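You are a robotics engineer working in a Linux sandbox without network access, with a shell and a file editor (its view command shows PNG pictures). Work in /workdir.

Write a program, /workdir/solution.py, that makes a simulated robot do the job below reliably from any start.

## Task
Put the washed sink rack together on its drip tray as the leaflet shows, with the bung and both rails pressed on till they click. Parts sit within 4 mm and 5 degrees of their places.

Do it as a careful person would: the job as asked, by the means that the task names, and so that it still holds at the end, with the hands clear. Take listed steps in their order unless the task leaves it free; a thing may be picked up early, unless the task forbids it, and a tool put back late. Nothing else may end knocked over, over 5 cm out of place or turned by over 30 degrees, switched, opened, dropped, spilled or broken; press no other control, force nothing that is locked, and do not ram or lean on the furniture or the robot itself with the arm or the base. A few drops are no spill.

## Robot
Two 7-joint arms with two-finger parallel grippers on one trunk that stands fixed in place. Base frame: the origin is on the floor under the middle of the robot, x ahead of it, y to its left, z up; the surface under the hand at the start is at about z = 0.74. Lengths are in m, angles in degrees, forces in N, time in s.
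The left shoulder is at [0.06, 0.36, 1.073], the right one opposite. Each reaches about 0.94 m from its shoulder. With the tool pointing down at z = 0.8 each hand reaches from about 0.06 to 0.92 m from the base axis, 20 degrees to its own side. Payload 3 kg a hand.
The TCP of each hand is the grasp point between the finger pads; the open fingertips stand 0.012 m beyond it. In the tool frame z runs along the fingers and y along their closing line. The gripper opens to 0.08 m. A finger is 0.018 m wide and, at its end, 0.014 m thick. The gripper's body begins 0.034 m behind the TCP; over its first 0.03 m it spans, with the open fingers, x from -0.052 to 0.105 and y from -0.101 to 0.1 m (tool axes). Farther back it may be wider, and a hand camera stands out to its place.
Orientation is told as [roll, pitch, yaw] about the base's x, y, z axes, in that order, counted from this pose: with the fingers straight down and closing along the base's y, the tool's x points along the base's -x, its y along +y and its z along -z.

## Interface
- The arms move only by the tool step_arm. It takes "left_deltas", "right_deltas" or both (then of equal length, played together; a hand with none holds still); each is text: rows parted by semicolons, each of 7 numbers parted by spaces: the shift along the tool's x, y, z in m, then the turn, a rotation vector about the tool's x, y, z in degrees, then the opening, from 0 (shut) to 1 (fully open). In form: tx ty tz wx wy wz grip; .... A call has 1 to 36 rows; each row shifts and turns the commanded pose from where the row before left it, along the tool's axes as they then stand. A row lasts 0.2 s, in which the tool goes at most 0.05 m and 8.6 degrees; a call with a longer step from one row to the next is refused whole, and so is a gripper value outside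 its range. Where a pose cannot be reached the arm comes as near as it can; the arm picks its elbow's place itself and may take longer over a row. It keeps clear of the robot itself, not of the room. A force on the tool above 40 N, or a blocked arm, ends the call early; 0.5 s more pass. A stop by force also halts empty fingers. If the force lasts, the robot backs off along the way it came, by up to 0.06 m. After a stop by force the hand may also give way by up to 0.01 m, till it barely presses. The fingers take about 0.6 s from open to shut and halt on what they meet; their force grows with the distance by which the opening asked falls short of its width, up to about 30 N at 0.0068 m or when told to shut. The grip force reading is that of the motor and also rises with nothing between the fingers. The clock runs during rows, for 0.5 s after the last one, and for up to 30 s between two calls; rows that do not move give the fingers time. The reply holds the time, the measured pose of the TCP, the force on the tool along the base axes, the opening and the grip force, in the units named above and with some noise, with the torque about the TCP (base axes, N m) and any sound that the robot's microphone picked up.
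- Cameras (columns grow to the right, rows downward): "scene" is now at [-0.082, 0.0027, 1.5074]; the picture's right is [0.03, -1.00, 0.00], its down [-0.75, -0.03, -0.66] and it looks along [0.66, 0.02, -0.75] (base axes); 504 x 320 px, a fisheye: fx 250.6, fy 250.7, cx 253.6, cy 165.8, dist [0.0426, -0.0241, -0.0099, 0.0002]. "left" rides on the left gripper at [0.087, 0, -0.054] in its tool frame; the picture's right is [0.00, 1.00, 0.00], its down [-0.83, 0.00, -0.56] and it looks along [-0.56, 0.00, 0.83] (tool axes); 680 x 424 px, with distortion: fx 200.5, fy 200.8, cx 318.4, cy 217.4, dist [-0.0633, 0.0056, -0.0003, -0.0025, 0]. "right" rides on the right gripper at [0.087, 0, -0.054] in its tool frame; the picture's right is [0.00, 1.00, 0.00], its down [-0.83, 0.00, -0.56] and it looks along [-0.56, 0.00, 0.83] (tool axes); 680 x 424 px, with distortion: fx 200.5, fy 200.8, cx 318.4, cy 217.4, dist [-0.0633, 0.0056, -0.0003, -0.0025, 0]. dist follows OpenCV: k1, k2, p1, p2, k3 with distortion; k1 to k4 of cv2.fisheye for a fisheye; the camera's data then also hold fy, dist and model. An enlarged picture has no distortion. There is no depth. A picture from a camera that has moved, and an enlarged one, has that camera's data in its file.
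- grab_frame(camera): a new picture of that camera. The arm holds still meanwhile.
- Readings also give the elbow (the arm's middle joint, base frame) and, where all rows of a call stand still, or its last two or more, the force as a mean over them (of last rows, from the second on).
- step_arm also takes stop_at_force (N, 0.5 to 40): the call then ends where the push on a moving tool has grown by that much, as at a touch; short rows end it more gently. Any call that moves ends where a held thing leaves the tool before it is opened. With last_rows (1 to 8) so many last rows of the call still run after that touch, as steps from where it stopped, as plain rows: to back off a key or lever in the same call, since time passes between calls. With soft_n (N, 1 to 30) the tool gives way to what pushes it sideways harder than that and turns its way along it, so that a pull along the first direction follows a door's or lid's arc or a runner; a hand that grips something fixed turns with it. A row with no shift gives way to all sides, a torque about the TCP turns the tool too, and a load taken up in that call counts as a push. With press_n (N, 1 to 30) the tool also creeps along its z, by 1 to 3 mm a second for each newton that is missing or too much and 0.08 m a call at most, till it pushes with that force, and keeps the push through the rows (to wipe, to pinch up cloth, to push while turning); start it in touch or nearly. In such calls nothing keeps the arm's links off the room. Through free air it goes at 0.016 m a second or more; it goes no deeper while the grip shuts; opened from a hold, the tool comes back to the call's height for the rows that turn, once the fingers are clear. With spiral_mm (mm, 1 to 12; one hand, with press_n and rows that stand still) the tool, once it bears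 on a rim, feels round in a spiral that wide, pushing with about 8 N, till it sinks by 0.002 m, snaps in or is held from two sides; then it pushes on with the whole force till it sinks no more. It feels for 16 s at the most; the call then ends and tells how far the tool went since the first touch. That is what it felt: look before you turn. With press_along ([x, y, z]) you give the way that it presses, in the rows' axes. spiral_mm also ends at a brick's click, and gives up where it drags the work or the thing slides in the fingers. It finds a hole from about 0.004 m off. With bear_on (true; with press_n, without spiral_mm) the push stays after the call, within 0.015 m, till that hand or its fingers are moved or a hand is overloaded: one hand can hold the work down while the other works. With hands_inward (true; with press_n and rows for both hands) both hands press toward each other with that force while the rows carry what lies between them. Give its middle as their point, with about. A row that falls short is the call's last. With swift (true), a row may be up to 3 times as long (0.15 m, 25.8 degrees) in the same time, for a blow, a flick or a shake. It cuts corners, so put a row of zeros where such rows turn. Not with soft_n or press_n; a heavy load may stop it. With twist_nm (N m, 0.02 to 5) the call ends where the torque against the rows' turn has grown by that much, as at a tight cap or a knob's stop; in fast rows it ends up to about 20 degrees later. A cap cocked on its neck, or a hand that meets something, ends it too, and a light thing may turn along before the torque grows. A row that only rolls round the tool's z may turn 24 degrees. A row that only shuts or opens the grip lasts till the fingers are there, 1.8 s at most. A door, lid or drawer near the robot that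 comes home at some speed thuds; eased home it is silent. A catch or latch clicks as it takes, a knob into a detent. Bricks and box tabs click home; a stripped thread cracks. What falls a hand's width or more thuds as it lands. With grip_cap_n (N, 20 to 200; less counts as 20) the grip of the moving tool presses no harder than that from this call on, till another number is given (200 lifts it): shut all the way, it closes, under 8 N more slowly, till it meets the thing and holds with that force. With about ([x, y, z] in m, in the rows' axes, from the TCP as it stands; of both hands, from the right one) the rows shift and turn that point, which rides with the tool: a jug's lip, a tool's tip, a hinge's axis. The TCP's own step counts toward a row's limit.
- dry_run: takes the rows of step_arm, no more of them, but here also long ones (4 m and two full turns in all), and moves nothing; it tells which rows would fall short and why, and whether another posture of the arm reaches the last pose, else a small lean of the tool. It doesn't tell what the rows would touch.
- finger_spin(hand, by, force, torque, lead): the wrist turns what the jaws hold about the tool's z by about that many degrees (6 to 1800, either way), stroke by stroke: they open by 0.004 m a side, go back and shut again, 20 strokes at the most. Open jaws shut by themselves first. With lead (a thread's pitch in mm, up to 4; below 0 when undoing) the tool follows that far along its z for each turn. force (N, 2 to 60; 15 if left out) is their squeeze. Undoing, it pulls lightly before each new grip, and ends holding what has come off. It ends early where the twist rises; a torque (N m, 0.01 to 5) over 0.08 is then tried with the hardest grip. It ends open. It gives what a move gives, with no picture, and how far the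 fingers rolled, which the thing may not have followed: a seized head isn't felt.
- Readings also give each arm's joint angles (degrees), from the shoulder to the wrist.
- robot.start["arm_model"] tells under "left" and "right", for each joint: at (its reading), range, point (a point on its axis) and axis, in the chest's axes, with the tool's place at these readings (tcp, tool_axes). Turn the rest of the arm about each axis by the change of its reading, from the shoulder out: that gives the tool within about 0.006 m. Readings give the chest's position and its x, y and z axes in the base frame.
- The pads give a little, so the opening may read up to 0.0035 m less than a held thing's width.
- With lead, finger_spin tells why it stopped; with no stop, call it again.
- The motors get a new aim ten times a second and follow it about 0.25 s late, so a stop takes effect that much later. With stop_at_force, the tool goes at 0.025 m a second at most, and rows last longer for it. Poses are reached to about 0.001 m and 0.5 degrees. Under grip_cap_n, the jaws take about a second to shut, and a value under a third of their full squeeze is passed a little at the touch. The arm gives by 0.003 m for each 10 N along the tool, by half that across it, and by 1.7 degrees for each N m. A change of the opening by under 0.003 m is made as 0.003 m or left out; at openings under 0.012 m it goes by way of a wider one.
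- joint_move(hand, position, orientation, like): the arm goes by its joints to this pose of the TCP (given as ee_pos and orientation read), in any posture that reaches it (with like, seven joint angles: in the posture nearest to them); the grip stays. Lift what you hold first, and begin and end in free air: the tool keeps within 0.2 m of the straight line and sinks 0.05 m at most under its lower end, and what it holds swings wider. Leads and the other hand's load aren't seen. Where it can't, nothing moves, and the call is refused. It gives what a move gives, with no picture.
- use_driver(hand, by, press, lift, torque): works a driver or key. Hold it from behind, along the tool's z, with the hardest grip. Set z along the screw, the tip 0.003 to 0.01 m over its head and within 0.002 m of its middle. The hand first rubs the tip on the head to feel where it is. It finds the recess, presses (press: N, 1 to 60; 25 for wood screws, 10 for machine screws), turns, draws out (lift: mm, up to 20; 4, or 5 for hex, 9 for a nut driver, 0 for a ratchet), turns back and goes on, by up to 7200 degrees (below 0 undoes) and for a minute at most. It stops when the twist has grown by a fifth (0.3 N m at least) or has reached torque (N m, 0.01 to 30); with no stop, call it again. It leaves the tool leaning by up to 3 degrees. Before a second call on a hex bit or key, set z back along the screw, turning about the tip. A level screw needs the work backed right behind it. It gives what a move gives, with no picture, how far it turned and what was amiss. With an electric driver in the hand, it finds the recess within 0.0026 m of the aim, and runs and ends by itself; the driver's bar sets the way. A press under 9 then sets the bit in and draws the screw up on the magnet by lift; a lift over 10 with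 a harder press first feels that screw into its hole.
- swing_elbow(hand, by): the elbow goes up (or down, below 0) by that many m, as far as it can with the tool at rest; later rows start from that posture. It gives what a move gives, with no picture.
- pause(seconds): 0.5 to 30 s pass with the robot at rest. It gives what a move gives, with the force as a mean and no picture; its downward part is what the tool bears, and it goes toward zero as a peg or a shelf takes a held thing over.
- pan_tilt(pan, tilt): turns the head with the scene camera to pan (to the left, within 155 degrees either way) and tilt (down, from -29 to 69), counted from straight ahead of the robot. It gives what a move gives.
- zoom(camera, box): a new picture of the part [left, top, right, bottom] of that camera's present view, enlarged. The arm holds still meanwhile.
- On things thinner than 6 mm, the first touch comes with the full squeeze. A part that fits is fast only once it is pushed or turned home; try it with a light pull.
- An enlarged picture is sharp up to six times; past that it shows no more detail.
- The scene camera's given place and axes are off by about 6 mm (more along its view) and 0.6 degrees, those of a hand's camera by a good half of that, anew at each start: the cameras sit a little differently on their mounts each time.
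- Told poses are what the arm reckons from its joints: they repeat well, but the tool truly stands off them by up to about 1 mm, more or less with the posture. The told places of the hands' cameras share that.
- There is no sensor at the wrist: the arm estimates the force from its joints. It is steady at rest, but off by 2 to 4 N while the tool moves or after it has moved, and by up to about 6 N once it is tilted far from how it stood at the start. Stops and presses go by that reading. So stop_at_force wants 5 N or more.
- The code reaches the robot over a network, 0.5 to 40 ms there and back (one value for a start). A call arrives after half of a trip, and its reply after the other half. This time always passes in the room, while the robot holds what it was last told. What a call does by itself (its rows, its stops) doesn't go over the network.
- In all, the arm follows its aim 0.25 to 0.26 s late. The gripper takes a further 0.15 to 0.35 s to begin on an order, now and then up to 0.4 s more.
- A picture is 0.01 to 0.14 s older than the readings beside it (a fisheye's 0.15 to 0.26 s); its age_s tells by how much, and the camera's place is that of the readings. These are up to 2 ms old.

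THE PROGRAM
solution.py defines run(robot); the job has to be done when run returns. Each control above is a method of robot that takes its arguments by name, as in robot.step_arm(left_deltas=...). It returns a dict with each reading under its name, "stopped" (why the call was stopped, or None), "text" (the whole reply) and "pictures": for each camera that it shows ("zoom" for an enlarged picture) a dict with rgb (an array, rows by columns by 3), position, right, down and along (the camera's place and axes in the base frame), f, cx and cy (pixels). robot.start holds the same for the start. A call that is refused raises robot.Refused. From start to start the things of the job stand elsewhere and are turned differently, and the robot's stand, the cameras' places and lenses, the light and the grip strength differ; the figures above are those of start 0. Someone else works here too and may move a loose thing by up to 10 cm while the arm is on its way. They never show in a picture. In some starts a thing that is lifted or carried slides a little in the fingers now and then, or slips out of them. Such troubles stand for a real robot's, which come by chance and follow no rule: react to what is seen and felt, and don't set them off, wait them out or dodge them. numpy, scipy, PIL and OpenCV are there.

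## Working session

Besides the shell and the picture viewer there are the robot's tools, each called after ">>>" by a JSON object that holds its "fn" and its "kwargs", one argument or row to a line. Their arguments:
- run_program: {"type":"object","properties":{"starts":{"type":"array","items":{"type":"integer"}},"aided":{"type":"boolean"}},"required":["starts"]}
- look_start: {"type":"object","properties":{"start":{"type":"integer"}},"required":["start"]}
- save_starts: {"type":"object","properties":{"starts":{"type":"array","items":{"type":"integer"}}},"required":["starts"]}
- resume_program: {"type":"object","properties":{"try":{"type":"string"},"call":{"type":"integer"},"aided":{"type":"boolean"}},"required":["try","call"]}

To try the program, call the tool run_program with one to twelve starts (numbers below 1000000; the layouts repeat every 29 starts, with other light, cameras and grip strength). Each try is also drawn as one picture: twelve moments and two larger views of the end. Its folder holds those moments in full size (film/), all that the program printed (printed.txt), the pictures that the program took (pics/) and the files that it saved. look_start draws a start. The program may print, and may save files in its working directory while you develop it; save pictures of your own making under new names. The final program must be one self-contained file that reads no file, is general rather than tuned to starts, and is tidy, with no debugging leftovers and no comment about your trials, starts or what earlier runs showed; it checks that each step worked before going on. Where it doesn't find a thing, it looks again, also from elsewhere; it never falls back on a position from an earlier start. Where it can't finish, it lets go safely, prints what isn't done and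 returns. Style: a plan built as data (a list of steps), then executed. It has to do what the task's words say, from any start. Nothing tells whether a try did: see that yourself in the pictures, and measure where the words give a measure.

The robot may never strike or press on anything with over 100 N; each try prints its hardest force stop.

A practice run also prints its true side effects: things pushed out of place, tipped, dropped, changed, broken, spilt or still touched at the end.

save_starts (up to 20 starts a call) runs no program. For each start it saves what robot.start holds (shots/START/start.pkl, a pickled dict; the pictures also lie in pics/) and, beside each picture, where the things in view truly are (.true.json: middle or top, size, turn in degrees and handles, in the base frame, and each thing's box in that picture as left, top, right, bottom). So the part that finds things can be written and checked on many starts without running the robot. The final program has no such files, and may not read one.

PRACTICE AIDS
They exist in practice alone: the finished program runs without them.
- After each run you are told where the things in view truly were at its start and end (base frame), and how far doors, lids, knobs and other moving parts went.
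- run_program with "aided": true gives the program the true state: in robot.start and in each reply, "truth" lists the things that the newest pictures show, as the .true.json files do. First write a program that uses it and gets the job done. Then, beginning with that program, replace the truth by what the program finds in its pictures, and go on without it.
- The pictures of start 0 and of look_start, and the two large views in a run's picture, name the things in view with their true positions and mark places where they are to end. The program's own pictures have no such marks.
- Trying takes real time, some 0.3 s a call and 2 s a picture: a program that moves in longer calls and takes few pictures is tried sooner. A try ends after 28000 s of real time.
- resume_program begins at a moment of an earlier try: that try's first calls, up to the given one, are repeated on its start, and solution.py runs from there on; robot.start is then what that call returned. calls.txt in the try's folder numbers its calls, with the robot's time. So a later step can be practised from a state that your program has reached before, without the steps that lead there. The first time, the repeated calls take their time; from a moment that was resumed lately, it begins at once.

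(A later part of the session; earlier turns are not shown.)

```bash
cd /workdir && cat src/g_job.py
```

```text
# ------------------------------------------------------------------------------ job

@dataclass
class Step:
    """Put a part of this kind at `place` on the thing named `base`.

    The part goes in by `depth`, and a light push brings it within `slack` of its place.
    """
    name: str
    kind: str
    base: str
    place: np.ndarray
    depth: float
    slack: float = 3.0
    clicks: bool = False


PLAN = [
    Step("bung", "bung", "tray", shift(*DRAIN, 7), 8.7, slack=10, clicks=True),
    Step("right end", "end", "tray", shift(*RIGHT_POCKET, TRAY_FLOOR), 11.6),
    Step("left end", "end", "tray", shift(*LEFT_POCKET, TRAY_FLOOR) @ HALF_TURN, 11.6),
    *[Step(f"rod {i + 1}", "rod", "left end", shift((i - 3) * NOTCH_PITCH, 115, 44) @ spin(Z, 90), 11)
      for i in range(7)],
    Step("left rail", "rail", "left end", shift(z=END_HEIGHT), 10, slack=4, clicks=True),
    Step("right rail", "rail", "right end", shift(z=END_HEIGHT), 10, slack=4, clicks=True),
    Step("left hoop", "hoop", "left rail", shift(), RAIL_HEIGHT),
    Step("right hoop", "hoop", "right rail", shift(), RAIL_HEIGHT),
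    Step("holder", "holder", "tray", shift(*HOLDER_POCKET, TRAY_FLOOR), 11.6),
    Step("divider", "divider", "holder", shift(z=3.3), 86.5),
]

# A hoop changes hands in the right rail, which both arms reach.
HOOP_RELAY = Step("hoop relay", "hoop", "right rail", shift(), RAIL_HEIGHT)

# The turns of a part that leave it looking the same.
ALIKE = {"bung": [spin(Z, turn) for turn in range(0, 360, 10)], "end": [np.eye(4)],
         "rod": [spin(Z, turn) @ spin(X, roll) for turn in (0, 180) for roll in range(-72, 73, 8)],
         **dict.fromkeys(("rail", "hoop", "holder", "divider"), [np.eye(4), HALF_TURN])}

# How far beside its seat a part is held while both are looked at, so that it doesn't hide the seat.
ASIDE = {"end": 30, "rail": 30, "hoop": 12}

MOVABLE = ("holder", "divider", "end", "bung", "rail")
AWKWARD, HOPELESS = 5.5, 25.0
TRIES = 5


@dataclass
class Choice:
    """A way to take a part to a seat, and what speaks against it; with `then`, the other hand takes over in the air."""
    cost: float
    grip: Grip
    seat: np.ndarray
    arm: Arm
    part: Thing
    then: "Choice" = None


class Job(Workplace):
    """Takes the parts and puts them in."""

    begun = None

    def seats(self, step):
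        return [self.placed[step.base].pose @ step.place @ turn for turn in ALIKE[step.kind]]

    def choose(self, parts, seats, things=None):
        best = Choice(HOPELESS, None, None, None, parts[0])
        for part in parts:
            others = [thing for thing in things or self.things if thing is not part]
            for arm in sorted(self.arms.values(), key=lambda arm: norm(arm.shoulder - part.middle)):
                taking = functools.partial(taking_cost, arm, part, others)
                cost, grip, seat = best_grip(arm, part.kind, seats, others, best.cost, taking)
                best = Choice(cost, grip, seat, arm, part) if grip else best
                if part.tipped:
                    best = self.choose_handover(arm, part, seats, others, best)
        return best

    def choose_handover(self, giver, part, seats, others, best):
        """A better way, if there is one, in which this arm picks up a tipped part and hands it to the other."""
        taker = self.other(giver)
        costs = {grip: grip.cost + taking_cost(giver, part, others, grip, best.cost) for grip in SIDE_GRIPS[part.kind]}
        for first in sorted(costs, key=costs.get)[:12]:
            taking = functools.partial(meeting_cost, giver, first, taker)
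            cost, grip, seat = best_grip(taker, part.kind, seats, others, best.cost - costs[first], taking)
            if grip:
                best = Choice(costs[first] + cost, first, seat, giver, part, Choice(cost, grip, seat, taker, part))
        return best

    def candidates(self, step):
        """The loose parts that the step may use; once it has had one in hand, it keeps to that."""
        parts = self.loose(step.kind) or [self.add(self.find(step.kind, self.things))]
        if not parts[0]:
            raise Trouble(f"no {step.kind} is to be seen")
        if self.begun in parts:
            return [self.begun]
        return [min(parts, key=lambda rod: rod.middle[0])] if step.kind == "rod" else parts

    # ---- taking and setting down

    def take(self, choice):
        """Lifts the chosen part; gives False if the choice has to be made anew."""
        arm, part, grip = choice.arm, choice.part, choice.grip
        note("take", part.kind, arm.side, round(choice.cost, 1), grip.coming[:3, 3], arm.posture(part.pose @ grip.coming)[3:], arm.posture(choice.seat @ grip.holding)[3:])  #dev
        if not self.nothing_moved(self.look_from(arm, arm.over(part.middle, arm.posture(part.pose @ grip.coming)[3]))):
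            return False
        arm.grip = min(grip.opening + 20, 80)
        self.travel(arm, shift(z=50) @ part.pose @ grip.coming)
        if not self.nothing_moved(arm.look()):
            return False
        picture = arm.look(part.extent)
        found = locate(part, picture, near_and_far(1.5, 1.5, 0.5, 0, 0, 1), self.things)
        note("before take", untwist(inv(part.pose) @ found.move @ part.pose), found.support, found.count)  #dev
        pose = found.move @ part.pose
        show(picture, self.without(part) + [Thing(part.kind, pose)])  #dev
        if found.support < 0.42:
            self.find_again(part)
            return False
        part.pose = shift(z=part.pose[2, 3] - pose[2, 3]) @ pose
        self.load, self.confirmed = self.grasp(choice), []
        self.check_grip()
        arm.go(shift(z=20) @ arm.aim, pace=6)
        self.check_grip()
        for block in self.loose("block"):
            if part in self.with_riders(block):
                self.check_left_behind(block)
        if choice.then:
            self.hand_over(choice.then)
        return True

    @staticmethod
    def grasp(choice):
        arm, part, grip = choice.arm, choice.part, choice.grip
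        target, arm.grip = part.pose @ grip.coming, grip.opening
        arm.go(target @ shift(z=-25))
        if arm.feel(target, 12, 5) and norm((arm.pose - target)[:3, 3]) > 3:
            raise Trouble(f"the hand met something on its way to the {part.kind}")
        arm.set_grip(0)
        note("gripped", arm.opening, untwist(inv(target) @ arm.pose), arm.force)  #dev
        hold = twist(untwist(inv(arm.pose) @ target) * (1, 0, 1, 0, 1, 0)) @ inv(grip.holding)
        return Load(arm, part, grip, hold, hold, part.pose)

    def hand_over(self, choice):
        """The other hand takes the load in the air; whichever hand is then empty withdraws."""
        load, taker = self.load, choice.arm
        pose, _ = meeting(load.arm, load.grip, taker, choice.grip)
        note("meeting", load.arm.posture(pose @ load.grip.holding), taker.posture(pose @ choice.grip.coming))  #dev
        self.travel(load.arm, pose @ load.grip.holding)
        show(self.sight_load(pose), self.things)  #dev
        self.sight_load(pose)  #final
        try:
            taker.go(load.pose @ choice.grip.coming @ shift(z=-90))
            taken = self.grasp(choice)
            if not taken.firm:
                raise Trouble(f"the {load.part.kind} does not change hands")
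            taken.origin, self.load, self.active = choice.seat, taken, taker
        finally:
            empty = self.other(self.active)
            empty.set_grip(empty.opening + 5)
            empty.go(empty.aim @ shift(z=-70), pace=15)
            empty.go(parking(empty))
        self.check_grip()

    def check_left_behind(self, block):
        """A hoop that jams in its block lifts the block too."""
        load = self.load
        load.part.pose = load.pose
        picture = load.arm.look(block.corners)
        flat, free = (fit([block], [picture], np.array(spread), self.things)
                      for spread in ((1, 1, 0.4, 0, 0, 0.8), (3, 3, 6, 5, 2, 2)))
        rise = (moved(free.move, block.corners) - block.corners)[:, 2].max()
        note("block", flat.support, free.support, rise)  #dev
        if free.support > flat.support + 0.2 and rise > 4:
            raise Trouble("the hoop jams in its block")

    def check_grip(self):
        if not self.load.firm:
            raise Trouble(f"the {self.load.part.kind} is not in the fingers")

    def let_go(self):
        load, self.load = self.load, None
        load.part.pose = load.pose
        load.arm.follow([shift(z=max((load.arm.pose - load.arm.aim)[2, 3], 0)) @ load.arm.aim] * 2)
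        load.arm.set_grip(load.grip.width + 4.5)
        load.arm.go(load.arm.aim @ shift(z=-25), pace=8)

    def sight_load(self, seat):
        """Locates the part in the fingers, in a picture that also shows the seat."""
        load = self.load
        self.check_grip()
        load.part.pose = load.pose
        surroundings = seat[:3, 3] + 40 * np.array([X, -X, Y, -Y])
        picture = load.arm.look(np.r_[load.part.extent, moved(seat, load.part.shape.corners), surroundings])
        as_gripped = load.arm.pose @ load.first_hold @ inv(load.pose)
        sagged = shift(*SAG / 2 * picture.tool[:3, 2]) @ as_gripped
        # A rod's outline tells little about its distance from the camera.
        spread, margin = (HELD * (1, 1, 0.3, 1, 0.3, 1), 0.2) if load.part.kind == "rod" else (HELD, 0.04)
        tries = [(np.eye(4), spread), (as_gripped, spread), (sagged, HELD * (3, 1, 2.5, 3, 3, 1))]
        found = locate(load.part, picture, tries, self.things, picture.tool, margin)
        note("in hand", untwist(inv(picture.tool) @ found.move @ picture.tool), found.support, found.count)  #dev
        if found.support < 0.42:
            show(picture, self.things)  #dev
            raise Trouble(f"the {load.part.kind} does not lie in the fingers as it should")
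        load.part.pose = found.move @ load.part.pose
        load.hold = inv(picture.tool) @ load.part.pose
        return picture

    def set_down(self, pose, look=True):
        """Stands the load on the table or wherever else `pose` is."""
        load = self.load
        self.travel(load.arm, shift(z=SAG + 15) @ load.tool_for(pose))
        if look:
            show(self.sight_load(pose), self.things)  #dev
            self.sight_load(pose)  #final
        load.arm.go(shift(z=SAG + 12) @ load.tool_for(pose), pace=8)
        load.arm.trim(0.5)
        self.sink(pose, 2, 2.5)
        self.let_go()
        load.part.pose = pose

    def sink(self, pose, slack, pace):
        """Lowers the load toward the pose with a light push; tells whether it came within `slack` of it."""
        load = self.load
        for force in (8, 11):
            load.arm.feel(shift(z=-2) @ load.tool_for(pose), force, pace)
            note("down", (load.pose - pose)[:3, 3], load.arm.force)  #dev
            self.check_grip()
            if load.height_over(pose) < slack:
                return True
        return False

    def free_places(self, part):
        """The nearest places on the table that leave the hand room all round."""
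        axes = [np.arange(low + 70, high - 69, 30) for low, high in WORKTOP]
        spots = np.stack(np.meshgrid(*axes), -1).reshape(-1, 2)
        taken = np.concatenate([thing.cloud[::3, :2] for thing in self.things])
        radius = norm(part.shape.high[:2])
        spots = [spot for spot in spots if norm(taken - spot, axis=1).min() > radius + 75]
        spots.sort(key=lambda spot: norm(spot - part.pose[:2, 3]))
        return [shift(*spot - part.pose[:2, 3]) @ part.pose for spot in spots[:12:2]]

    def make_room(self, parts, seats, cost):
        """Sets aside the neighbour that is most in the way of a grip; tells whether there was one."""
        near = [thing for thing in self.loose(*MOVABLE) if thing not in parts
                and any(norm(part.cloud - thing.middle, axis=1).min() < 130 for part in parts)]
        near.sort(key=lambda thing: -thing.shape.high[2])
        costs = {thing: self.choose(parts, seats, self.without(thing)).cost for thing in near}
        for thing in sorted(near, key=costs.get):
            if costs[thing] < cost - 2 or cost == HOPELESS:
                choice = self.choose([thing], self.free_places(thing))
                note("make room", thing.kind, cost, costs[thing], choice.cost)  #dev
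                if choice.cost < cost:
                    if self.take(choice):
                        self.set_down(choice.seat)
                    return True
        return False

    def fetch(self, step):
        """Takes a part for the step, making room and changing hands if need be; gives its seat."""
        for _ in range(2 * TRIES):
            parts, seats = self.candidates(step), self.seats(step)
            choice, relay = self.choose(parts, seats), False
            if choice.cost > AWKWARD:
                unhindered = self.without(*self.loose(*MOVABLE))
                stages = self.stages(step.kind)
                relay = self.choose(parts, stages, unhindered).cost + 2 < self.choose(parts, seats, unhindered).cost
                relay &= all(part in self.dropped or norm(part.middle - stage[:3, 3]) > 60
                             for part in parts for stage in stages)
                if relay:
                    seats, choice = stages, self.choose(parts, stages)
            if choice.cost > AWKWARD and self.make_room(parts, seats, choice.cost):
                continue
            if choice.cost == HOPELESS:
                self.find_again(choice.part)
                raise Trouble(f"no hand can get at the {step.kind}")
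            if self.take(choice):
                self.begun = choice.part
                if not relay:
                    return choice.seat
                self.load.origin = choice.seat
                if step.kind == "hoop":
                    self.put_in(HOOP_RELAY, choice.seat)
                else:
                    self.set_down(choice.seat)
                self.dropped.discard(choice.part)
        raise Trouble(f"the {step.kind} does not stay where it is seen")

    def stages(self, kind):
        """Places where a part can wait for a better grip, or for the other hand."""
        if kind == "hoop":
            return self.seats(HOOP_RELAY) if "right hoop" not in self.placed else []
        if kind == "rod":
            slots = [rest.pose @ slot for rest in self.loose("rest") for slot in CARRIED["rest"][1]]
            taken = [rod.middle for rod in self.loose("rod") if rod not in self.dropped]
            slots.sort(key=lambda slot: -min([norm(slot[:3, 3] - middle) for middle in taken], default=-slot[0, 3]))
            return [slot @ turn for slot in slots[:1] for turn in ALIKE[kind]]
        floor = [self.placed["tray"].pose @ shift(0, y, TRAY_FLOOR) for y in (-35, -20)]
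        return [place @ turn for place in floor for turn in (np.eye(4), HALF_TURN)] if "rod 1" not in self.placed else []

    # ---- putting in

    def line_up(self, step, place, side):
        """Holds the load near its seat, on that side if there is room, and locates both; gives the seat."""
        load, base = self.load, self.placed[step.base]
        seat = base.pose @ place
        hovers = [shift(0, way * ASIDE.get(step.kind, 0), step.depth + SAG + 6) @ load.tool_for(seat)
                  for way in (side, -side, 0)]
        self.travel(load.arm, max(hovers, key=lambda tool: min(
            load.arm.reach_to_spare(tool), self.room_at(tool, load.grip.width), 4)))
        picture = self.sight_load(seat)
        self.follow_rack([picture], seat[:3, 3])
        bases = [thing for thing in self.placed.values() if thing.kind == base.kind]
        found = fit(bases, [picture], np.array([0.5, 0.5, 0.4, 0, 0, 0.15]), self.things, upright_at(seat))
        note("base", moved(found.move, seat[:3, 3]) - seat[:3, 3], heading(found.move), found.support, found.count)  #dev
        show(picture, self.things)  #dev
        return (found.move if found.support > 0.45 else np.eye(4)) @ base.pose @ place

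    def lower(self, step, seat):
        """Lowers the load into its seat, feeling round if it sticks; tells whether it went in."""
        load, arm = self.load, self.load.arm
        arm.go(shift(z=step.depth + SAG + 6) @ load.tool_for(seat), pace=8)
        if not arm.feel(shift(z=step.depth + 3) @ load.tool_for(seat), 10, 4):
            arm.trim(0.45)
        if self.sink(seat, step.slack, 1.5 if step.depth < 20 else 3):
            return True
        sag = load.height_over(seat) - step.depth
        if sag > 2:
            note("SAGGED", sag)  #dev
            load.hold = shift(z=min(sag / max(-arm.pose[2, 2], 0.5), SAG)) @ load.hold
            return False
        show(self.sight_load(seat), self.things)  #dev
        self.sight_load(seat)  #final
        if load.height_over(seat) > step.slack:
            note("SPIRAL")  #dev
            arm.feel_round()
            arm.feel(shift(z=min(-load.height_over(seat) - 2, 0)) @ arm.aim, 8, 2)
            note("down", (load.pose - seat)[:3, 3], load.arm.force)  #dev
            self.check_grip()
        return load.height_over(seat) < step.slack

    @staticmethod
    def press(arm, force):
        arm.follow([shift(z=-i) @ arm.aim for i in range(1, 30)], stop_at_force=force)

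    def press_with_fingertips(self, arm, part, force):
        top = moved(part.pose, part.shape.high[2] * Z)
        self.travel(arm, tool_pose(top + 30 * Z, arm.posture(arm.aim)[3]))
        arm.set_grip(0)
        arm.feel(shift(z=-30) @ arm.aim, 8, 3)
        self.press(arm, force)
        arm.go(shift(z=30) @ arm.aim, pace=8)
        arm.set_grip(40)

    def put_in(self, step, seat):
        """Puts the load in, clicks it home if it has a catch, lets go and sees that it sits."""
        load, base = self.load, self.placed[step.base]
        arm, place, clicks = load.arm, inv(base.pose) @ seat, load.arm.clicks
        for attempt in range(TRIES):
            seat = self.line_up(step, place, -arm.sign * (-1) ** attempt)
            if self.lower(step, seat):
                if step.clicks and arm.clicks == clicks:
                    if attempt and step.slack > step.depth:
                        arm.feel_round()
                    self.press(arm, 28)
                    note("pressed", (load.pose - seat)[:3, 3], arm.clicks - clicks)  #dev
                if not step.clicks or arm.clicks > clicks or attempt > 0:
                    break
            note("RETRY")  #dev
            arm.go(shift(z=max(step.depth + 12 - load.height_over(seat), 5)) @ arm.aim, pace=6)
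        else:
            raise Trouble(f"the {step.name} does not go in")
        self.let_go()
        for force in (28, 35):
            if step.clicks and arm.clicks == clicks:
                note("FINGERTIPS")  #dev
                self.press_with_fingertips(arm, load.part, force)
        seated = self.sits(arm, load.part, base, place)
        if step.clicks and arm.clicks > clicks:
            load.part.pose = base.pose @ place
        elif step.clicks or not seated:
            self.dropped.add(load.part)
            raise Trouble(f"the {step.name} does not {'click' if seated else 'sit in its place'}")

    def sits(self, arm, part, base, place):
        """Looks whether the part is in its place; if not, notes where it is."""
        part.pose = base.pose @ place
        picture = arm.look(np.r_[part.corners, part.middle + 40 * np.array([X, -X, Y, -Y])])
        self.follow_rack([picture], part.middle)
        part.pose = base.pose @ place
        found = fit([part], [picture], 0.7 * FREE, self.things, shift(*part.middle))
        if found.support < 0.55:
            found = best_fit([part], [picture], near_and_far(*1.5 * FREE), self.things, shift(*part.middle))
        off = untwist(shift(*-part.middle) @ found.move @ shift(*part.middle))
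        note("after", off, found.support, found.count)  #dev
        show(picture, self.things)  #dev
        if found.support < 0.42 or norm(off[:3]) > 3.5 or norm(off[3:]) > 4.5:
            part.pose = found.move @ part.pose
            return False
        return True

    # ---- steps

    def free_hand(self):
        """After a mishap: puts back what is held, or looks for what was lost."""
        arm, load = self.active, self.load
        if load and load.firm:
            load.hold = load.first_hold
            self.set_down(load.origin, look=False)
            return
        self.load = None
        if load:
            arm.set_grip(load.grip.width + 4)
        arm.go(arm.aim @ shift(z=-30), pace=8)
        if load:
            load.part.pose = shift(z=load.origin[2, 3] - load.pose[2, 3]) @ load.pose
            self.dropped.add(load.part)
            self.begun = load.part
            self.find_again(load.part)

    def do(self, step):
        for attempt in range(TRIES):
            try:
                if attempt:
                    self.free_hand()
                seat = self.fetch(step)
                part = self.load.part
                self.put_in(step, seat)
                self.placed[step.name] = part
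                return
            except Trouble as trouble:
                print(f"{step.name}: {trouble}")
        raise Trouble(f"the {step.name} failed {TRIES} times")

    def withdraw(self):
        """Leaves both hands empty and clear of the work."""
        if self.load:
            self.free_hand()
        for arm in self.arms.values():
            self.park(arm)


def run(robot):
    job = Job(robot)
    try:
        job.survey()
        for step in PLAN:
            job.do(step)
    except (Trouble, robot.Refused) as trouble:
        print(f"Stopping: {trouble}")
    try:
        job.withdraw()
    except (Trouble, robot.Refused) as trouble:
        print(f"The hands are not clear: {trouble}")
    undone = [step.name for step in PLAN if step.name not in job.placed]
    print("Not done: " + ", ".join(undone) if undone else "The rack is together.")
```

```bash
cd /workdir && cat src/e_planning.py src/f_scene.py
```

```text
# ------------------------------------------------------------------------- planning

@dataclass(eq=False)
class Grip:
    """The tool's pose on a part: as it comes, and as it stands once the pads have lined the part up."""
    coming: np.ndarray
    holding: np.ndarray
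    width: float
    play: float
    cost: float

    @property
    def opening(self):
        return self.width + 2 * self.play


def grips_round(spot, width, play, cost, yaws=(0, 180), pitches=(0,), rolls=(0,), depths=(0,), sides=(np.eye(4),),
                round_bar=False):
    """Grips from these sides of a part, with `spot` between the pads, `depth` nearer to the fingertips than the TCP."""
    for side, yaw, pitch, roll, depth in itertools.product(sides, yaws, pitches, rolls, depths):
        upright = shift(*spot) @ side @ spin(Z, yaw) @ spin(Y, pitch)
        coming, holding = (upright @ spin(X, angle) @ DOWN @ shift(z=-depth) for angle in (roll, roll * round_bar))
        effort = abs(pitch) / 15 + abs(roll) / (30 if round_bar else 4) + (depth - depths[0]) / 8
        yield Grip(coming, holding, width, play, cost + effort)


def grips_on(kind):
    pitches = (0, 8, -8, 16, -16, 24, -24, 32, -32)
    if kind == "bung":
        yield from grips_round((0, 0, 18), 26, 4, 0, range(0, 360, 10), pitches[:5], (0, 6, -6), (4.5, 7))
    if kind == "end":
        for x in np.arange(-65, 66, 13):
            yield from grips_round((x, 0, 42), 24, 3, (x / 30) ** 2, pitches=pitches, rolls=(0, 4, -4),
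                                   depths=(-6, 0, 3, 6))
    if kind == "rod":
        for x, yaw in itertools.product((30, 40, 60, 80), (0, 180)):
            yield from grips_round((x if yaw else -x, 0, 0), 10, 3.5, (x - 30) / 10, (yaw,), pitches[:3],
                                   range(-32, 33, 4), (0, 4, 6, 8), round_bar=True)
    if kind == "rail":
        for x, play in itertools.product(np.arange(-40, 41, 10), (4, 2.5)):
            yield from grips_round((x, 0, 7), 24, play, (x / 25) ** 2 + 4 - play, pitches=pitches[:5],
                                   rolls=(0, 4, -4, 8, -8), depths=(7, 9, 11))
    if kind == "hoop":
        for x in (0, 10, -10, 20, -20):
            yield from grips_round((x, 0, 65), 6, 5, (x / 15) ** 2, pitches=pitches, depths=(-4, 0, 3, 6))
    if kind == "holder":
        for x in (0, 10, -10, 20, -20):
            yield from grips_round((x, 0, 83), 50, 5, (x / 15) ** 2, pitches=pitches, depths=(-6, 0, 4, 8))
        for x in (33.5, -33.5):
            yield from grips_round((x, 0, 83), 3, 6, 0.5, (90, 270), pitches, depths=(-3, 0, 4))
    if kind == "divider":
        for x in (0, 10, -10, 20, -20):
            yield from grips_round((x, 0, 100), 3, 6, (x / 15) ** 2, pitches=pitches, depths=(0, 3))


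def side_grips_on(kind):
    """Grips for a part that has tipped over; they leave room for the other hand to take it in the usual way."""
    pitches, long_sides, short_sides = (0, 15, -15, 30, -30), *([spin(axis, 90), spin(axis, -90)] for axis in (X, Y))
    if kind == "bung":
        all_round = [spin(Z, turn) @ spin(Y, 90) for turn in range(0, 360, 15)]
        yield from grips_round((0, 0, -1), 17.7, 4, 0, pitches=pitches[:3], depths=(3, 6), sides=all_round)
        yield from grips_round((0, 0, 14), 26, 3, 0.5, pitches=pitches, depths=(3, 6), sides=all_round)
        yield from grips_round((0, 0, 4), 17.7, 4, 0, range(0, 360, 15), pitches[:3], depths=(7.5, 9), sides=[DOWN])
    if kind in ("end", "rail"):
        height = {"end": END_HEIGHT, "rail": RAIL_HEIGHT}[kind]
        for x in (52, -52, 65, -65, 39, -39):
            yield from grips_round((x, 0, height / 2), height, 3, 0, pitches=pitches, rolls=(0, 6, -6),
                                   depths=(3, 9, 15), sides=long_sides)
    if kind == "hoop":
        for x, z in itertools.product((39, -39), (10, 25, 40)):
            yield from grips_round((x, 0, z), 6, 3, 0, (90, 270), pitches[:3], depths=(5, 8, 9), sides=long_sides)
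    if kind == "holder":
        for way, z in itertools.product((0, 1), (25, 45)):
            yield from grips_round((0, 14 - 28 * way, z), 70, 4, 0, (90, 270), pitches, sides=[long_sides[1 - way]])
            yield from grips_round((22 - 44 * way, 0, z), 50, 5, 0, pitches=pitches, sides=[short_sides[way]])
    if kind == "divider":
        for way, z in itertools.product((0, 1), (20, 45)):
            yield from grips_round((0, 17 - 34 * way, z), 3, 5, 0, (90, 270), pitches, sides=[long_sides[1 - way]])
            yield from grips_round((26 - 52 * way, 0, z), 3, 5, 0, pitches=pitches, sides=[short_sides[way]])


GRIPS, SIDE_GRIPS = ({kind: sorted(grips(kind), key=lambda grip: grip.cost) for kind in SHAPES}
                     for grips in (grips_on, side_grips_on))

# Where a part goes from hand to hand.
MEETING_POINT = (600, 0, 980)


def room_round(boxes, pose, things):
    """The least gap between each box at `pose` and the table or any of the things."""
    middles, halves = (boxes[:, :3] + boxes[:, 3:]) / 2, (boxes[:, 3:] - boxes[:, :3]) / 2
    gaps = moved(pose, middles)[:, 2] - halves @ np.abs(pose[2, :3]) - TABLE
    low, high, back = boxes[:, :3].min(0) - 20, boxes[:, 3:].max(0) + 20, inv(pose)
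    for thing in things:
        corners = moved(back @ thing.pose, thing.shape.corners)
        if (corners.min(0) < high).all() and (corners.max(0) > low).all():
            points = moved(back @ thing.pose, thing.shape.cloud)
            points = points[((points > low) & (points < high)).all(1)]
            if len(points):
                gaps = np.minimum(gaps, box_gaps(points, boxes).min(0))
    return np.minimum(gaps, 20)


def hand_room(tool, opening, things, part):
    """The room that the hand has to spare; only its fingers may come near `part`."""
    body = room_round(HAND_BODY, tool, [*things, part]) - (2, 3, 10, 4, 4, 4)
    return min(body.min(), room_round(finger_boxes(opening), tool, things).min())


def stance_cost(arm, tool, opening, things, part, limit):
    """What speaks against the hand standing there: too far a reach, too little room. Infinite from `limit` on."""
    if tool[2, 2] > 0.05:
        return np.inf
    cost = 0
    for rise in (0, 30):
        reach = arm.reach_to_spare(shift(z=rise) @ tool)
        cost = max(cost, 2 * np.exp(-reach / 8) if reach > 0 else np.inf)
        if cost >= limit:
            return np.inf
    for_reach = cost
    for back in (0, 20):
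        room = hand_room(tool @ shift(z=-back), opening, things, part)
        cost = max(cost, for_reach + 8 * np.exp(-room / 1.5) if room > -1 else np.inf)
        if cost >= limit:
            return np.inf
    return cost


def taking_cost(arm, part, things, grip, limit):
    return stance_cost(arm, part.pose @ grip.coming, grip.opening, things, part, limit)


def meeting(giver, first, taker, second):
    """The part's pose in the air at which it best goes from the first grip to the second, and the reach to spare."""
    across = Rotation.align_vectors([giver.sign * Y], [(second.coming - first.holding)[:3, 2]])[0]
    level, offers = twist([0, 0, 0, *across.as_rotvec(degrees=True)]), [(-np.inf, None)]
    for yaw, turn in itertools.product((0, 25, -25), range(0, 360, 15)):
        pose = shift(*MEETING_POINT) @ spin(Z, yaw) @ spin(Y, turn) @ level
        tools = {giver: pose @ first.holding, taker: pose @ second.coming}
        if all(tool[2, 2] < 0.05 and tool[0, 2] > -0.1 for tool in tools.values()):
            offers.append((min(arm.reach_to_spare(tool) for arm, tool in tools.items()) - abs(yaw), pose))
    return max(offers, key=lambda offer: offer[0])[::-1]


def meeting_cost(giver, first, taker, second, limit):
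    """What speaks against a part going from the first grip to the second in the air."""
    giving, taking = (np.r_[HAND_BODY, finger_boxes(opening)] for opening in (first.width + 4, second.opening))
    between = inv(first.holding) @ second.coming
    gaps = np.maximum(box_pair_gaps(giving, taking, between), box_pair_gaps(taking, giving, inv(between)).T)
    gaps[len(HAND_BODY):, len(HAND_BODY):] += 6
    cost = 8 * np.exp((8 - gaps.min()) / 4)
    return cost + 4 * np.exp(-meeting(giver, first, taker, second)[1] / 20) if cost < min(limit, 8) else np.inf


def best_grip(arm, kind, seats, things, limit, taking):
    """The cheapest way under `limit` to take a part, at the cost that `taking` tells, to a seat: cost, grip, seat."""
    best, tried = (limit, None, None), {}

    def best_seat(grip):
        """Grips that hold the part alike are judged once."""
        key = grip.holding.tobytes()
        if key not in tried:
            tried[key] = best[0] - grip.cost, None
            for seat in sorted(seats, key=lambda seat: (seat @ grip.holding)[2, 2]):
                tool = seat @ grip.holding
                cost = np.degrees(np.arccos(np.clip(-tool[2, 2], -1, 1))) / 40
                if cost < tried[key][0]:
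                    cost += stance_cost(arm, tool, grip.width + 3, things, Thing(kind, seat), tried[key][0] - cost)
                    tried[key] = min(tried[key], (cost, seat), key=lambda entry: entry[0])
        return tried[key]

    for grip in GRIPS[kind]:
        allowed = best[0] - grip.cost - tried.get(grip.holding.tobytes(), (0,))[0]
        if allowed > 0.02:
            cost = taking(grip, allowed)
            if cost < allowed:
                setting, seat = best_seat(grip)
                if seat is not None and grip.cost + cost + setting < best[0]:
                    best = grip.cost + cost + setting, grip, seat
    return best

# ---------------------------------------------------------------------------- scene

WORKTOP = ((490, 990), (-560, 720))
BEHIND_WORKTOP = ((880, 1150), (-300, 500))
TALLEST = TABLE + 125

# How far off a thing may be, in three shifts and three turns: on the table, anywhere, and between the pads.
FLAT, FREE, HELD = np.array([[1, 1, 0, 0, 0, 1], [1, 1, 1, 0.5, 0.5, 0.5], [1.5, 0.4, 1.5, 0.8, 1.5, 0.4]])

# A part may slide down this far in the fingers.
SAG = 15

# Target, distance, yaw and lean of each arm's looks over the table.
SURVEY = {
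    "right": [((730, 70, TABLE), 290, 25, 10), ((760, 20, TABLE), 270, 85, 12), ((760, -290, TABLE), 300, 75, 0),
              ((740, -240, TABLE), 330, 0, 0), ((760, -220, TABLE), 300, -60, 0), ((700, 50, TABLE), 300, -35, 6)],
    "left": [((760, 130, TABLE), 290, -25, 8), ((700, 140, TABLE), 300, 45, 6), ((760, 450, TABLE), 330, 0, 0),
             ((770, 230, TABLE), 280, -85, 5)]}

# What is to be found on the table, the most striking things first.
STOCK = ("leaflet", "holder", "end", "end", "divider", "bung", "block", "rail", "rail", "rest")

# How each kind rests on the table, and the turns about the vertical at which to look for it.
STANCES = {"rod": shift(z=ROD_RADIUS), "hoop": shift(z=3) @ spin(X, 90), "leaflet": spin(Y, 25)}
TURNS = {"tray": range(0, 360, 2), "leaflet": range(-32, 33, 4), "holder": range(0, 180, 8),
         "end": range(0, 360, 4), "divider": range(0, 180, 8), "rail": range(0, 180, 4), "bung": [0],
         "block": range(0, 180, 6), "rest": range(0, 180, 3), "rod": range(0, 180, 2), "hoop": range(0, 360, 6)}

# The parts that a support carries at first, and where.
CARRIED = {"block": ("hoop", [shift(0, way * BLOCK_PITCH / 2, 4) for way in (1, -1)]),
           "rest": ("rod", [shift(i * REST_PITCH, 0, 19) @ spin(Z, 90) for i in range(-3, 4)])}


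def search(kind, pictures, known, area=WORKTOP):
    """A thing of this kind that is not yet known, or None."""
    spread, count, rounds, least = 3 * FLAT, 4, 4, 0.38
    if kind == "tray":
        spread, count, rounds, least = np.array([4, 4, 3, 0.4, 0.4, 2]), 10, 1, 0.62
    if kind == "leaflet":
        spread, area = np.array([4, 6, 0, 0, 2, 2]), BEHIND_WORKTOP
    stance, ruled_out = shift(z=TABLE) @ STANCES.get(kind, np.eye(4)), list(known)
    for _ in range(rounds):
        offers = []
        for pose in likely_poses(kind, pictures, area, stance, TURNS[kind], count, ruled_out):
            found = fit([Thing(kind, pose)], pictures, spread, known)
            thing = Thing(kind, found.move @ pose)
            offers.append((found.support + colour_share(thing, pictures, known) / 2, found, thing))
        if not offers:
            break
        score, found, thing = max(offers, key=lambda offer: offer[0])
        note("search", kind, thing.pose[:3, 3], round(heading(thing.pose)), round(score, 2), round(found.support, 2), found.count)  #dev
        if found.support > least and score > 0.75 and found.count > 60:
            return thing
        ruled_out.append(thing)
    return None


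def search_near(lost, pictures, known):
    """Where a thing that was pushed has got to, or None."""
    kind, area, offers = lost.kind, [(value - 160, value + 160) for value in lost.middle[:2]], []
    stance = shift(z=TABLE) @ STANCES.get(kind, np.eye(4))
    for pose in [lost.pose, *likely_poses(kind, pictures, area, stance, TURNS[kind], 3, known)]:
        thing = Thing(kind, pose)
        found = fit([thing], pictures, 3 * FLAT, known, shift(*thing.middle))
        thing.pose = found.move @ pose
        share = colour_share(thing, pictures, known)
        note("  offer", kind, untwist(thing.pose), found.support, share, found.count)  #dev
        if found.support > 0.42 and share > 0.5 and found.count > 60:
            offers.append((found.support + share / 2, thing))
    return max(offers, key=lambda offer: offer[0])[1] if offers else None


def search_fallen(kind, pictures, spot, scatters, known):
    """A part that came to rest round `spot`, whichever way up, or None."""
    shape = SHAPES[kind]
    poses, scores = fallen_poses(shape, pictures, spot, scatters, known)
    fits = [fit([Thing(kind, pose)], pictures, np.array([1, 1, 0.5, 0.5, 0.5, 1]), known,
                shift(*moved(pose, shape.middle))) for pose in poses]
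    # Highlights draw more edges on steel than the model has, so its scores run higher and its fits tell little.
    if shape.colour == "steel":
        scores -= 0.25
    else:
        scores += [(found.support - 0.3) * found.count / max(1, *(other.count for other in fits)) / 2 for found in fits]
    pose = fits[scores.argmax()].move @ poses[scores.argmax()]
    note("  fallen", kind, moved(pose, shape.middle), pose[2, :3], np.round(100 * scores), fits[scores.argmax()].support)  #dev
    if kind == "rod":
        pose = pose @ spin(X, np.degrees(np.arctan2(-pose[2, 1], pose[2, 2])))
    if kind == "rail" and pose[2, 2] < 0:
        pose = pose @ spin(X, 180, shape.middle)
    return Thing(kind, pose) if scores.max() > 0.55 else None


def parking(arm):
    return tool_pose((480, 470 * arm.sign, 1020), 0)


def without_rods(group):
    """The outlines of shiny rods are too faint to locate a group by."""
    return [thing for thing in group if thing.kind != "rod"]


@dataclass
class Load:
    """A part in a hand: how it was gripped, its pose in the tool's frame now and at first, and where it came from."""
    arm: Arm
    part: Thing
    grip: Grip
    hold: np.ndarray
    first_hold: np.ndarray
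    origin: np.ndarray

    @property
    def pose(self):
        return self.arm.pose @ self.hold

    @property
    def firm(self):
        return max(self.grip.width - 3.5, 1.2) < self.arm.opening < self.grip.width + 2.5

    def tool_for(self, pose):
        return pose @ inv(self.hold)

    def height_over(self, pose):
        return (self.pose - pose)[2, 3]


class Workplace:
    """The arms, what they know of the table, and how they get about over it."""

    def __init__(self, robot):
        self.arms = {side: Arm(robot, side) for side in ("right", "left")}
        self.things, self.placed = [], {}
        self.dropped, self.confirmed = set(), []
        self.active = self.load = None

    def loose(self, *kinds):
        return [thing for thing in self.things if thing.kind in kinds and thing not in self.placed.values()]

    def without(self, *left_out):
        return [thing for thing in self.things if thing not in left_out]

    def with_riders(self, thing):
        """The thing and all that moves with it."""
        if thing.kind == "tray":
            return list(self.placed.values())
        kind, slots = CARRIED.get(thing.kind, (None, []))
        return [thing] + [part for part in self.loose(kind)
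                          if any(norm((thing.pose @ slot - part.pose)[:3, 3]) < 12 for slot in slots)]

    def room_at(self, tool, opening):
        """The room round the hand and its load, even if that sags."""
        if not self.load:
            return room_round(np.r_[HAND_BODY, finger_boxes(opening)], tool, self.things).min()
        others, load = self.without(self.load.part), self.load
        return min(room_round(np.r_[HAND_BODY, finger_boxes(load.grip.width)], tool, others).min(),
                   *(room_round(load.part.shape.boxes, shift(z=-sag) @ tool @ load.hold, others).min()
                     for sag in (0, SAG)))

    def travel(self, arm, target):
        """Up, across and down: an empty hand over everything, a load no higher than needed."""
        lowest = max(arm.aim[2, 3], target[2, 3])
        if not self.load and norm((target - arm.aim)[:2, 3]) > 40:
            lowest = max(lowest, TALLEST + 15)
        for top in lowest + np.arange(0, 250, 8):
            start, end = (shift(z=top - pose[2, 3]) @ pose for pose in (arm.aim, target))
            if all(self.room_at(tool, arm.grip) > 6 for tool in [start, *arm.line(start, end, 14)]):
                break
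        arm.go(start, end, target, pace=25 if self.load else 40)

    def park(self, arm):
        self.travel(arm, parking(arm))

    def other(self, arm):
        return self.arms["left" if arm.side == "right" else "right"]

    def use(self, arm):
        """Gets the other arm out of the way."""
        if self.active is not arm:
            self.park(self.other(arm))
            self.active = arm

    def look_from(self, arm, pose, points=None):
        self.use(arm)
        arm.grip = 80.0
        self.travel(arm, pose)
        return arm.look(points)

    def look_all_over(self, arm, nearer=0):
        return [self.look_from(arm, shift(-nearer, nearer * arm.sign / 2) @ arm.view(*view))
                for view in SURVEY[arm.side]]

    def meet_tray(self, arm):
        """Looks over the table until the tray is found and has served to true the arm's camera."""
        for nearer in (0, 40, 80):
            pictures = self.look_all_over(arm, nearer)
            arm.table_colour = table_colour(pictures)
            for picture in pictures:
                arm.mount, arm.zoom = arm.told_mount, 1.0
                tray = search("tray", [picture], [])
                if tray:
                    tray.pose = shift(z=TABLE - tray.pose[2, 3]) @ upright_at(tray.pose)
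                    if any(calibrate(arm, tray, pictures) < 1.5 for _ in range(4)):
                        note("calibrated", arm.side, tray.pose[:3, 3], heading(tray.pose), untwist(inv(arm.told_mount) @ arm.mount), arm.zoom)  #dev
                        return tray, pictures
        raise Trouble("the tray is not to be seen")

    def survey(self):
        pictures = {}
        for side, arm in self.arms.items():
            tray, pictures[side] = self.meet_tray(arm)
        self.things, self.placed = [tray], {"tray": tray}
        missed = [kind for kind in STOCK if not self.add(search(kind, pictures["right"] + pictures["left"], self.things))]
        for kind in missed:
            self.add(self.find(kind, self.things))

    def add(self, thing):
        """Takes note of a thing that was found, and of the parts that it carries."""
        if thing:
            kind, slots = CARRIED.get(thing.kind, (None, []))
            self.things += [thing] + [Thing(kind, thing.pose @ slot) for slot in slots]
        return thing

    def find(self, kind, known):
        """Looks all over for a thing, from new places; gives it or None."""
        for nearer, arm in itertools.product((30, 70), self.arms.values()):
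            thing = search(kind, self.look_all_over(arm, nearer), known)
            if thing:
                return thing
        return None

    def look_round(self, spot, turns, reach=None):
        """Pictures of the spot from several sides: wide ones, or enlarged to show this far round it."""
        arm = self.arms["left" if spot[1] > 60 else "right"]
        shown = spot + reach * np.array([X, -X, Y, -Y]) if reach else None
        return [self.look_from(arm, arm.over(spot, arm.easy_yaw(shift(*spot)) + turn * arm.sign), shown)
                for turn in turns]

    def find_pushed(self, lost, known):
        pictures = self.look_round(lost.middle, (45, -40))
        thing = search_near(lost, pictures, known)
        return thing or search_near(lost, pictures + self.look_round(lost.middle, (95, 5)), known)

    def find_fallen(self, lost, known):
        """Finds the part roughly in wide pictures, then well in enlarged ones."""
        pictures = self.look_round(lost.middle, (95, 45, -40))
        self.follow_rack(pictures, self.placed["tray"].middle, play=2)
        thing = search_fallen(lost.kind, pictures, lost.middle, np.geomspace(25, 110, 14), known)
        show(pictures[-1], known + [thing] * bool(thing))  #dev
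        if thing:
            pictures = self.look_round(thing.middle, (-50, 20, 90), thing.shape.radius + 25)
            thing = search_fallen(lost.kind, pictures, thing.middle, (3, 5, 8, 12), known)
            show(pictures[-1], known + [thing] * bool(thing))  #dev
        return thing

    def find_again(self, lost):
        """Looks for a thing that is not where it was thought to be: round that place, then all over."""
        note("LOST", lost.kind, lost.pose[:3, 3])  #dev
        group = self.with_riders(lost)
        known = self.without(*group)
        thing = None if lost in self.dropped else self.find_pushed(lost, known)
        if not thing and GRIPS[lost.kind]:
            thing = self.find_fallen(lost, known)
        thing = thing or self.find(lost.kind, known)
        if not thing:
            self.things.remove(lost)
            return
        if norm(thing.middle - lost.middle) < 5:
            self.confirmed.append(lost)
        self.move(group, thing.pose @ inv(lost.pose))

    @staticmethod
    def move(group, move):
        for thing in group:
            thing.pose = move @ thing.pose

    def nothing_moved(self, picture):
        """Checks the things in a wide picture, and finds again those that are gone."""
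        gone = []
        for thing in [self.placed["tray"], *self.loose(*STOCK[1:])]:
            shown = picture.inside(picture.pixels(thing.corners)).mean()
            if shown >= 0.25 and thing not in self.confirmed:
                group = self.with_riders(thing)
                found = fit(without_rods(group), [picture], np.array([2, 2, 0.4, 0, 0, 0.8]), self.things)
                note("  sees", thing.kind, shown, untwist(inv(thing.pose) @ found.move @ thing.pose)[[0, 1, 5]], found.support, found.count, colour_share(thing, [picture], self.things))  #dev
                if found.count > 50 and found.support < 0.34:
                    gone.append(thing)
                elif found.count > 150 and found.support > 0.5 and shown == 1:
                    self.move(group, shift(z=-found.move[2, 3]) @ found.move)
        show(picture, self.things)  #dev
        for thing in gone:
            self.find_again(thing)
        return not gone

    def follow_rack(self, pictures, spot, play=1.0):
        """The tray lies loose, so the rack may have slid a little."""
        rack = list(self.placed.values())
        self.move(rack, shift(z=TABLE - rack[0].pose[2, 3]))
        found = best_fit(without_rods(rack), pictures, near_and_far(play, play, 0.4, 0, 0, play / 4), self.things,
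                         shift(*spot), margin=0.01)
        note("rack", moved(found.move, spot) - spot, heading(found.move), (found.move @ rack[0].pose)[:2, 3], found.support, found.count)  #dev
        if found.support > 0.45 and found.count > 60:
            self.move(rack, found.move)
```

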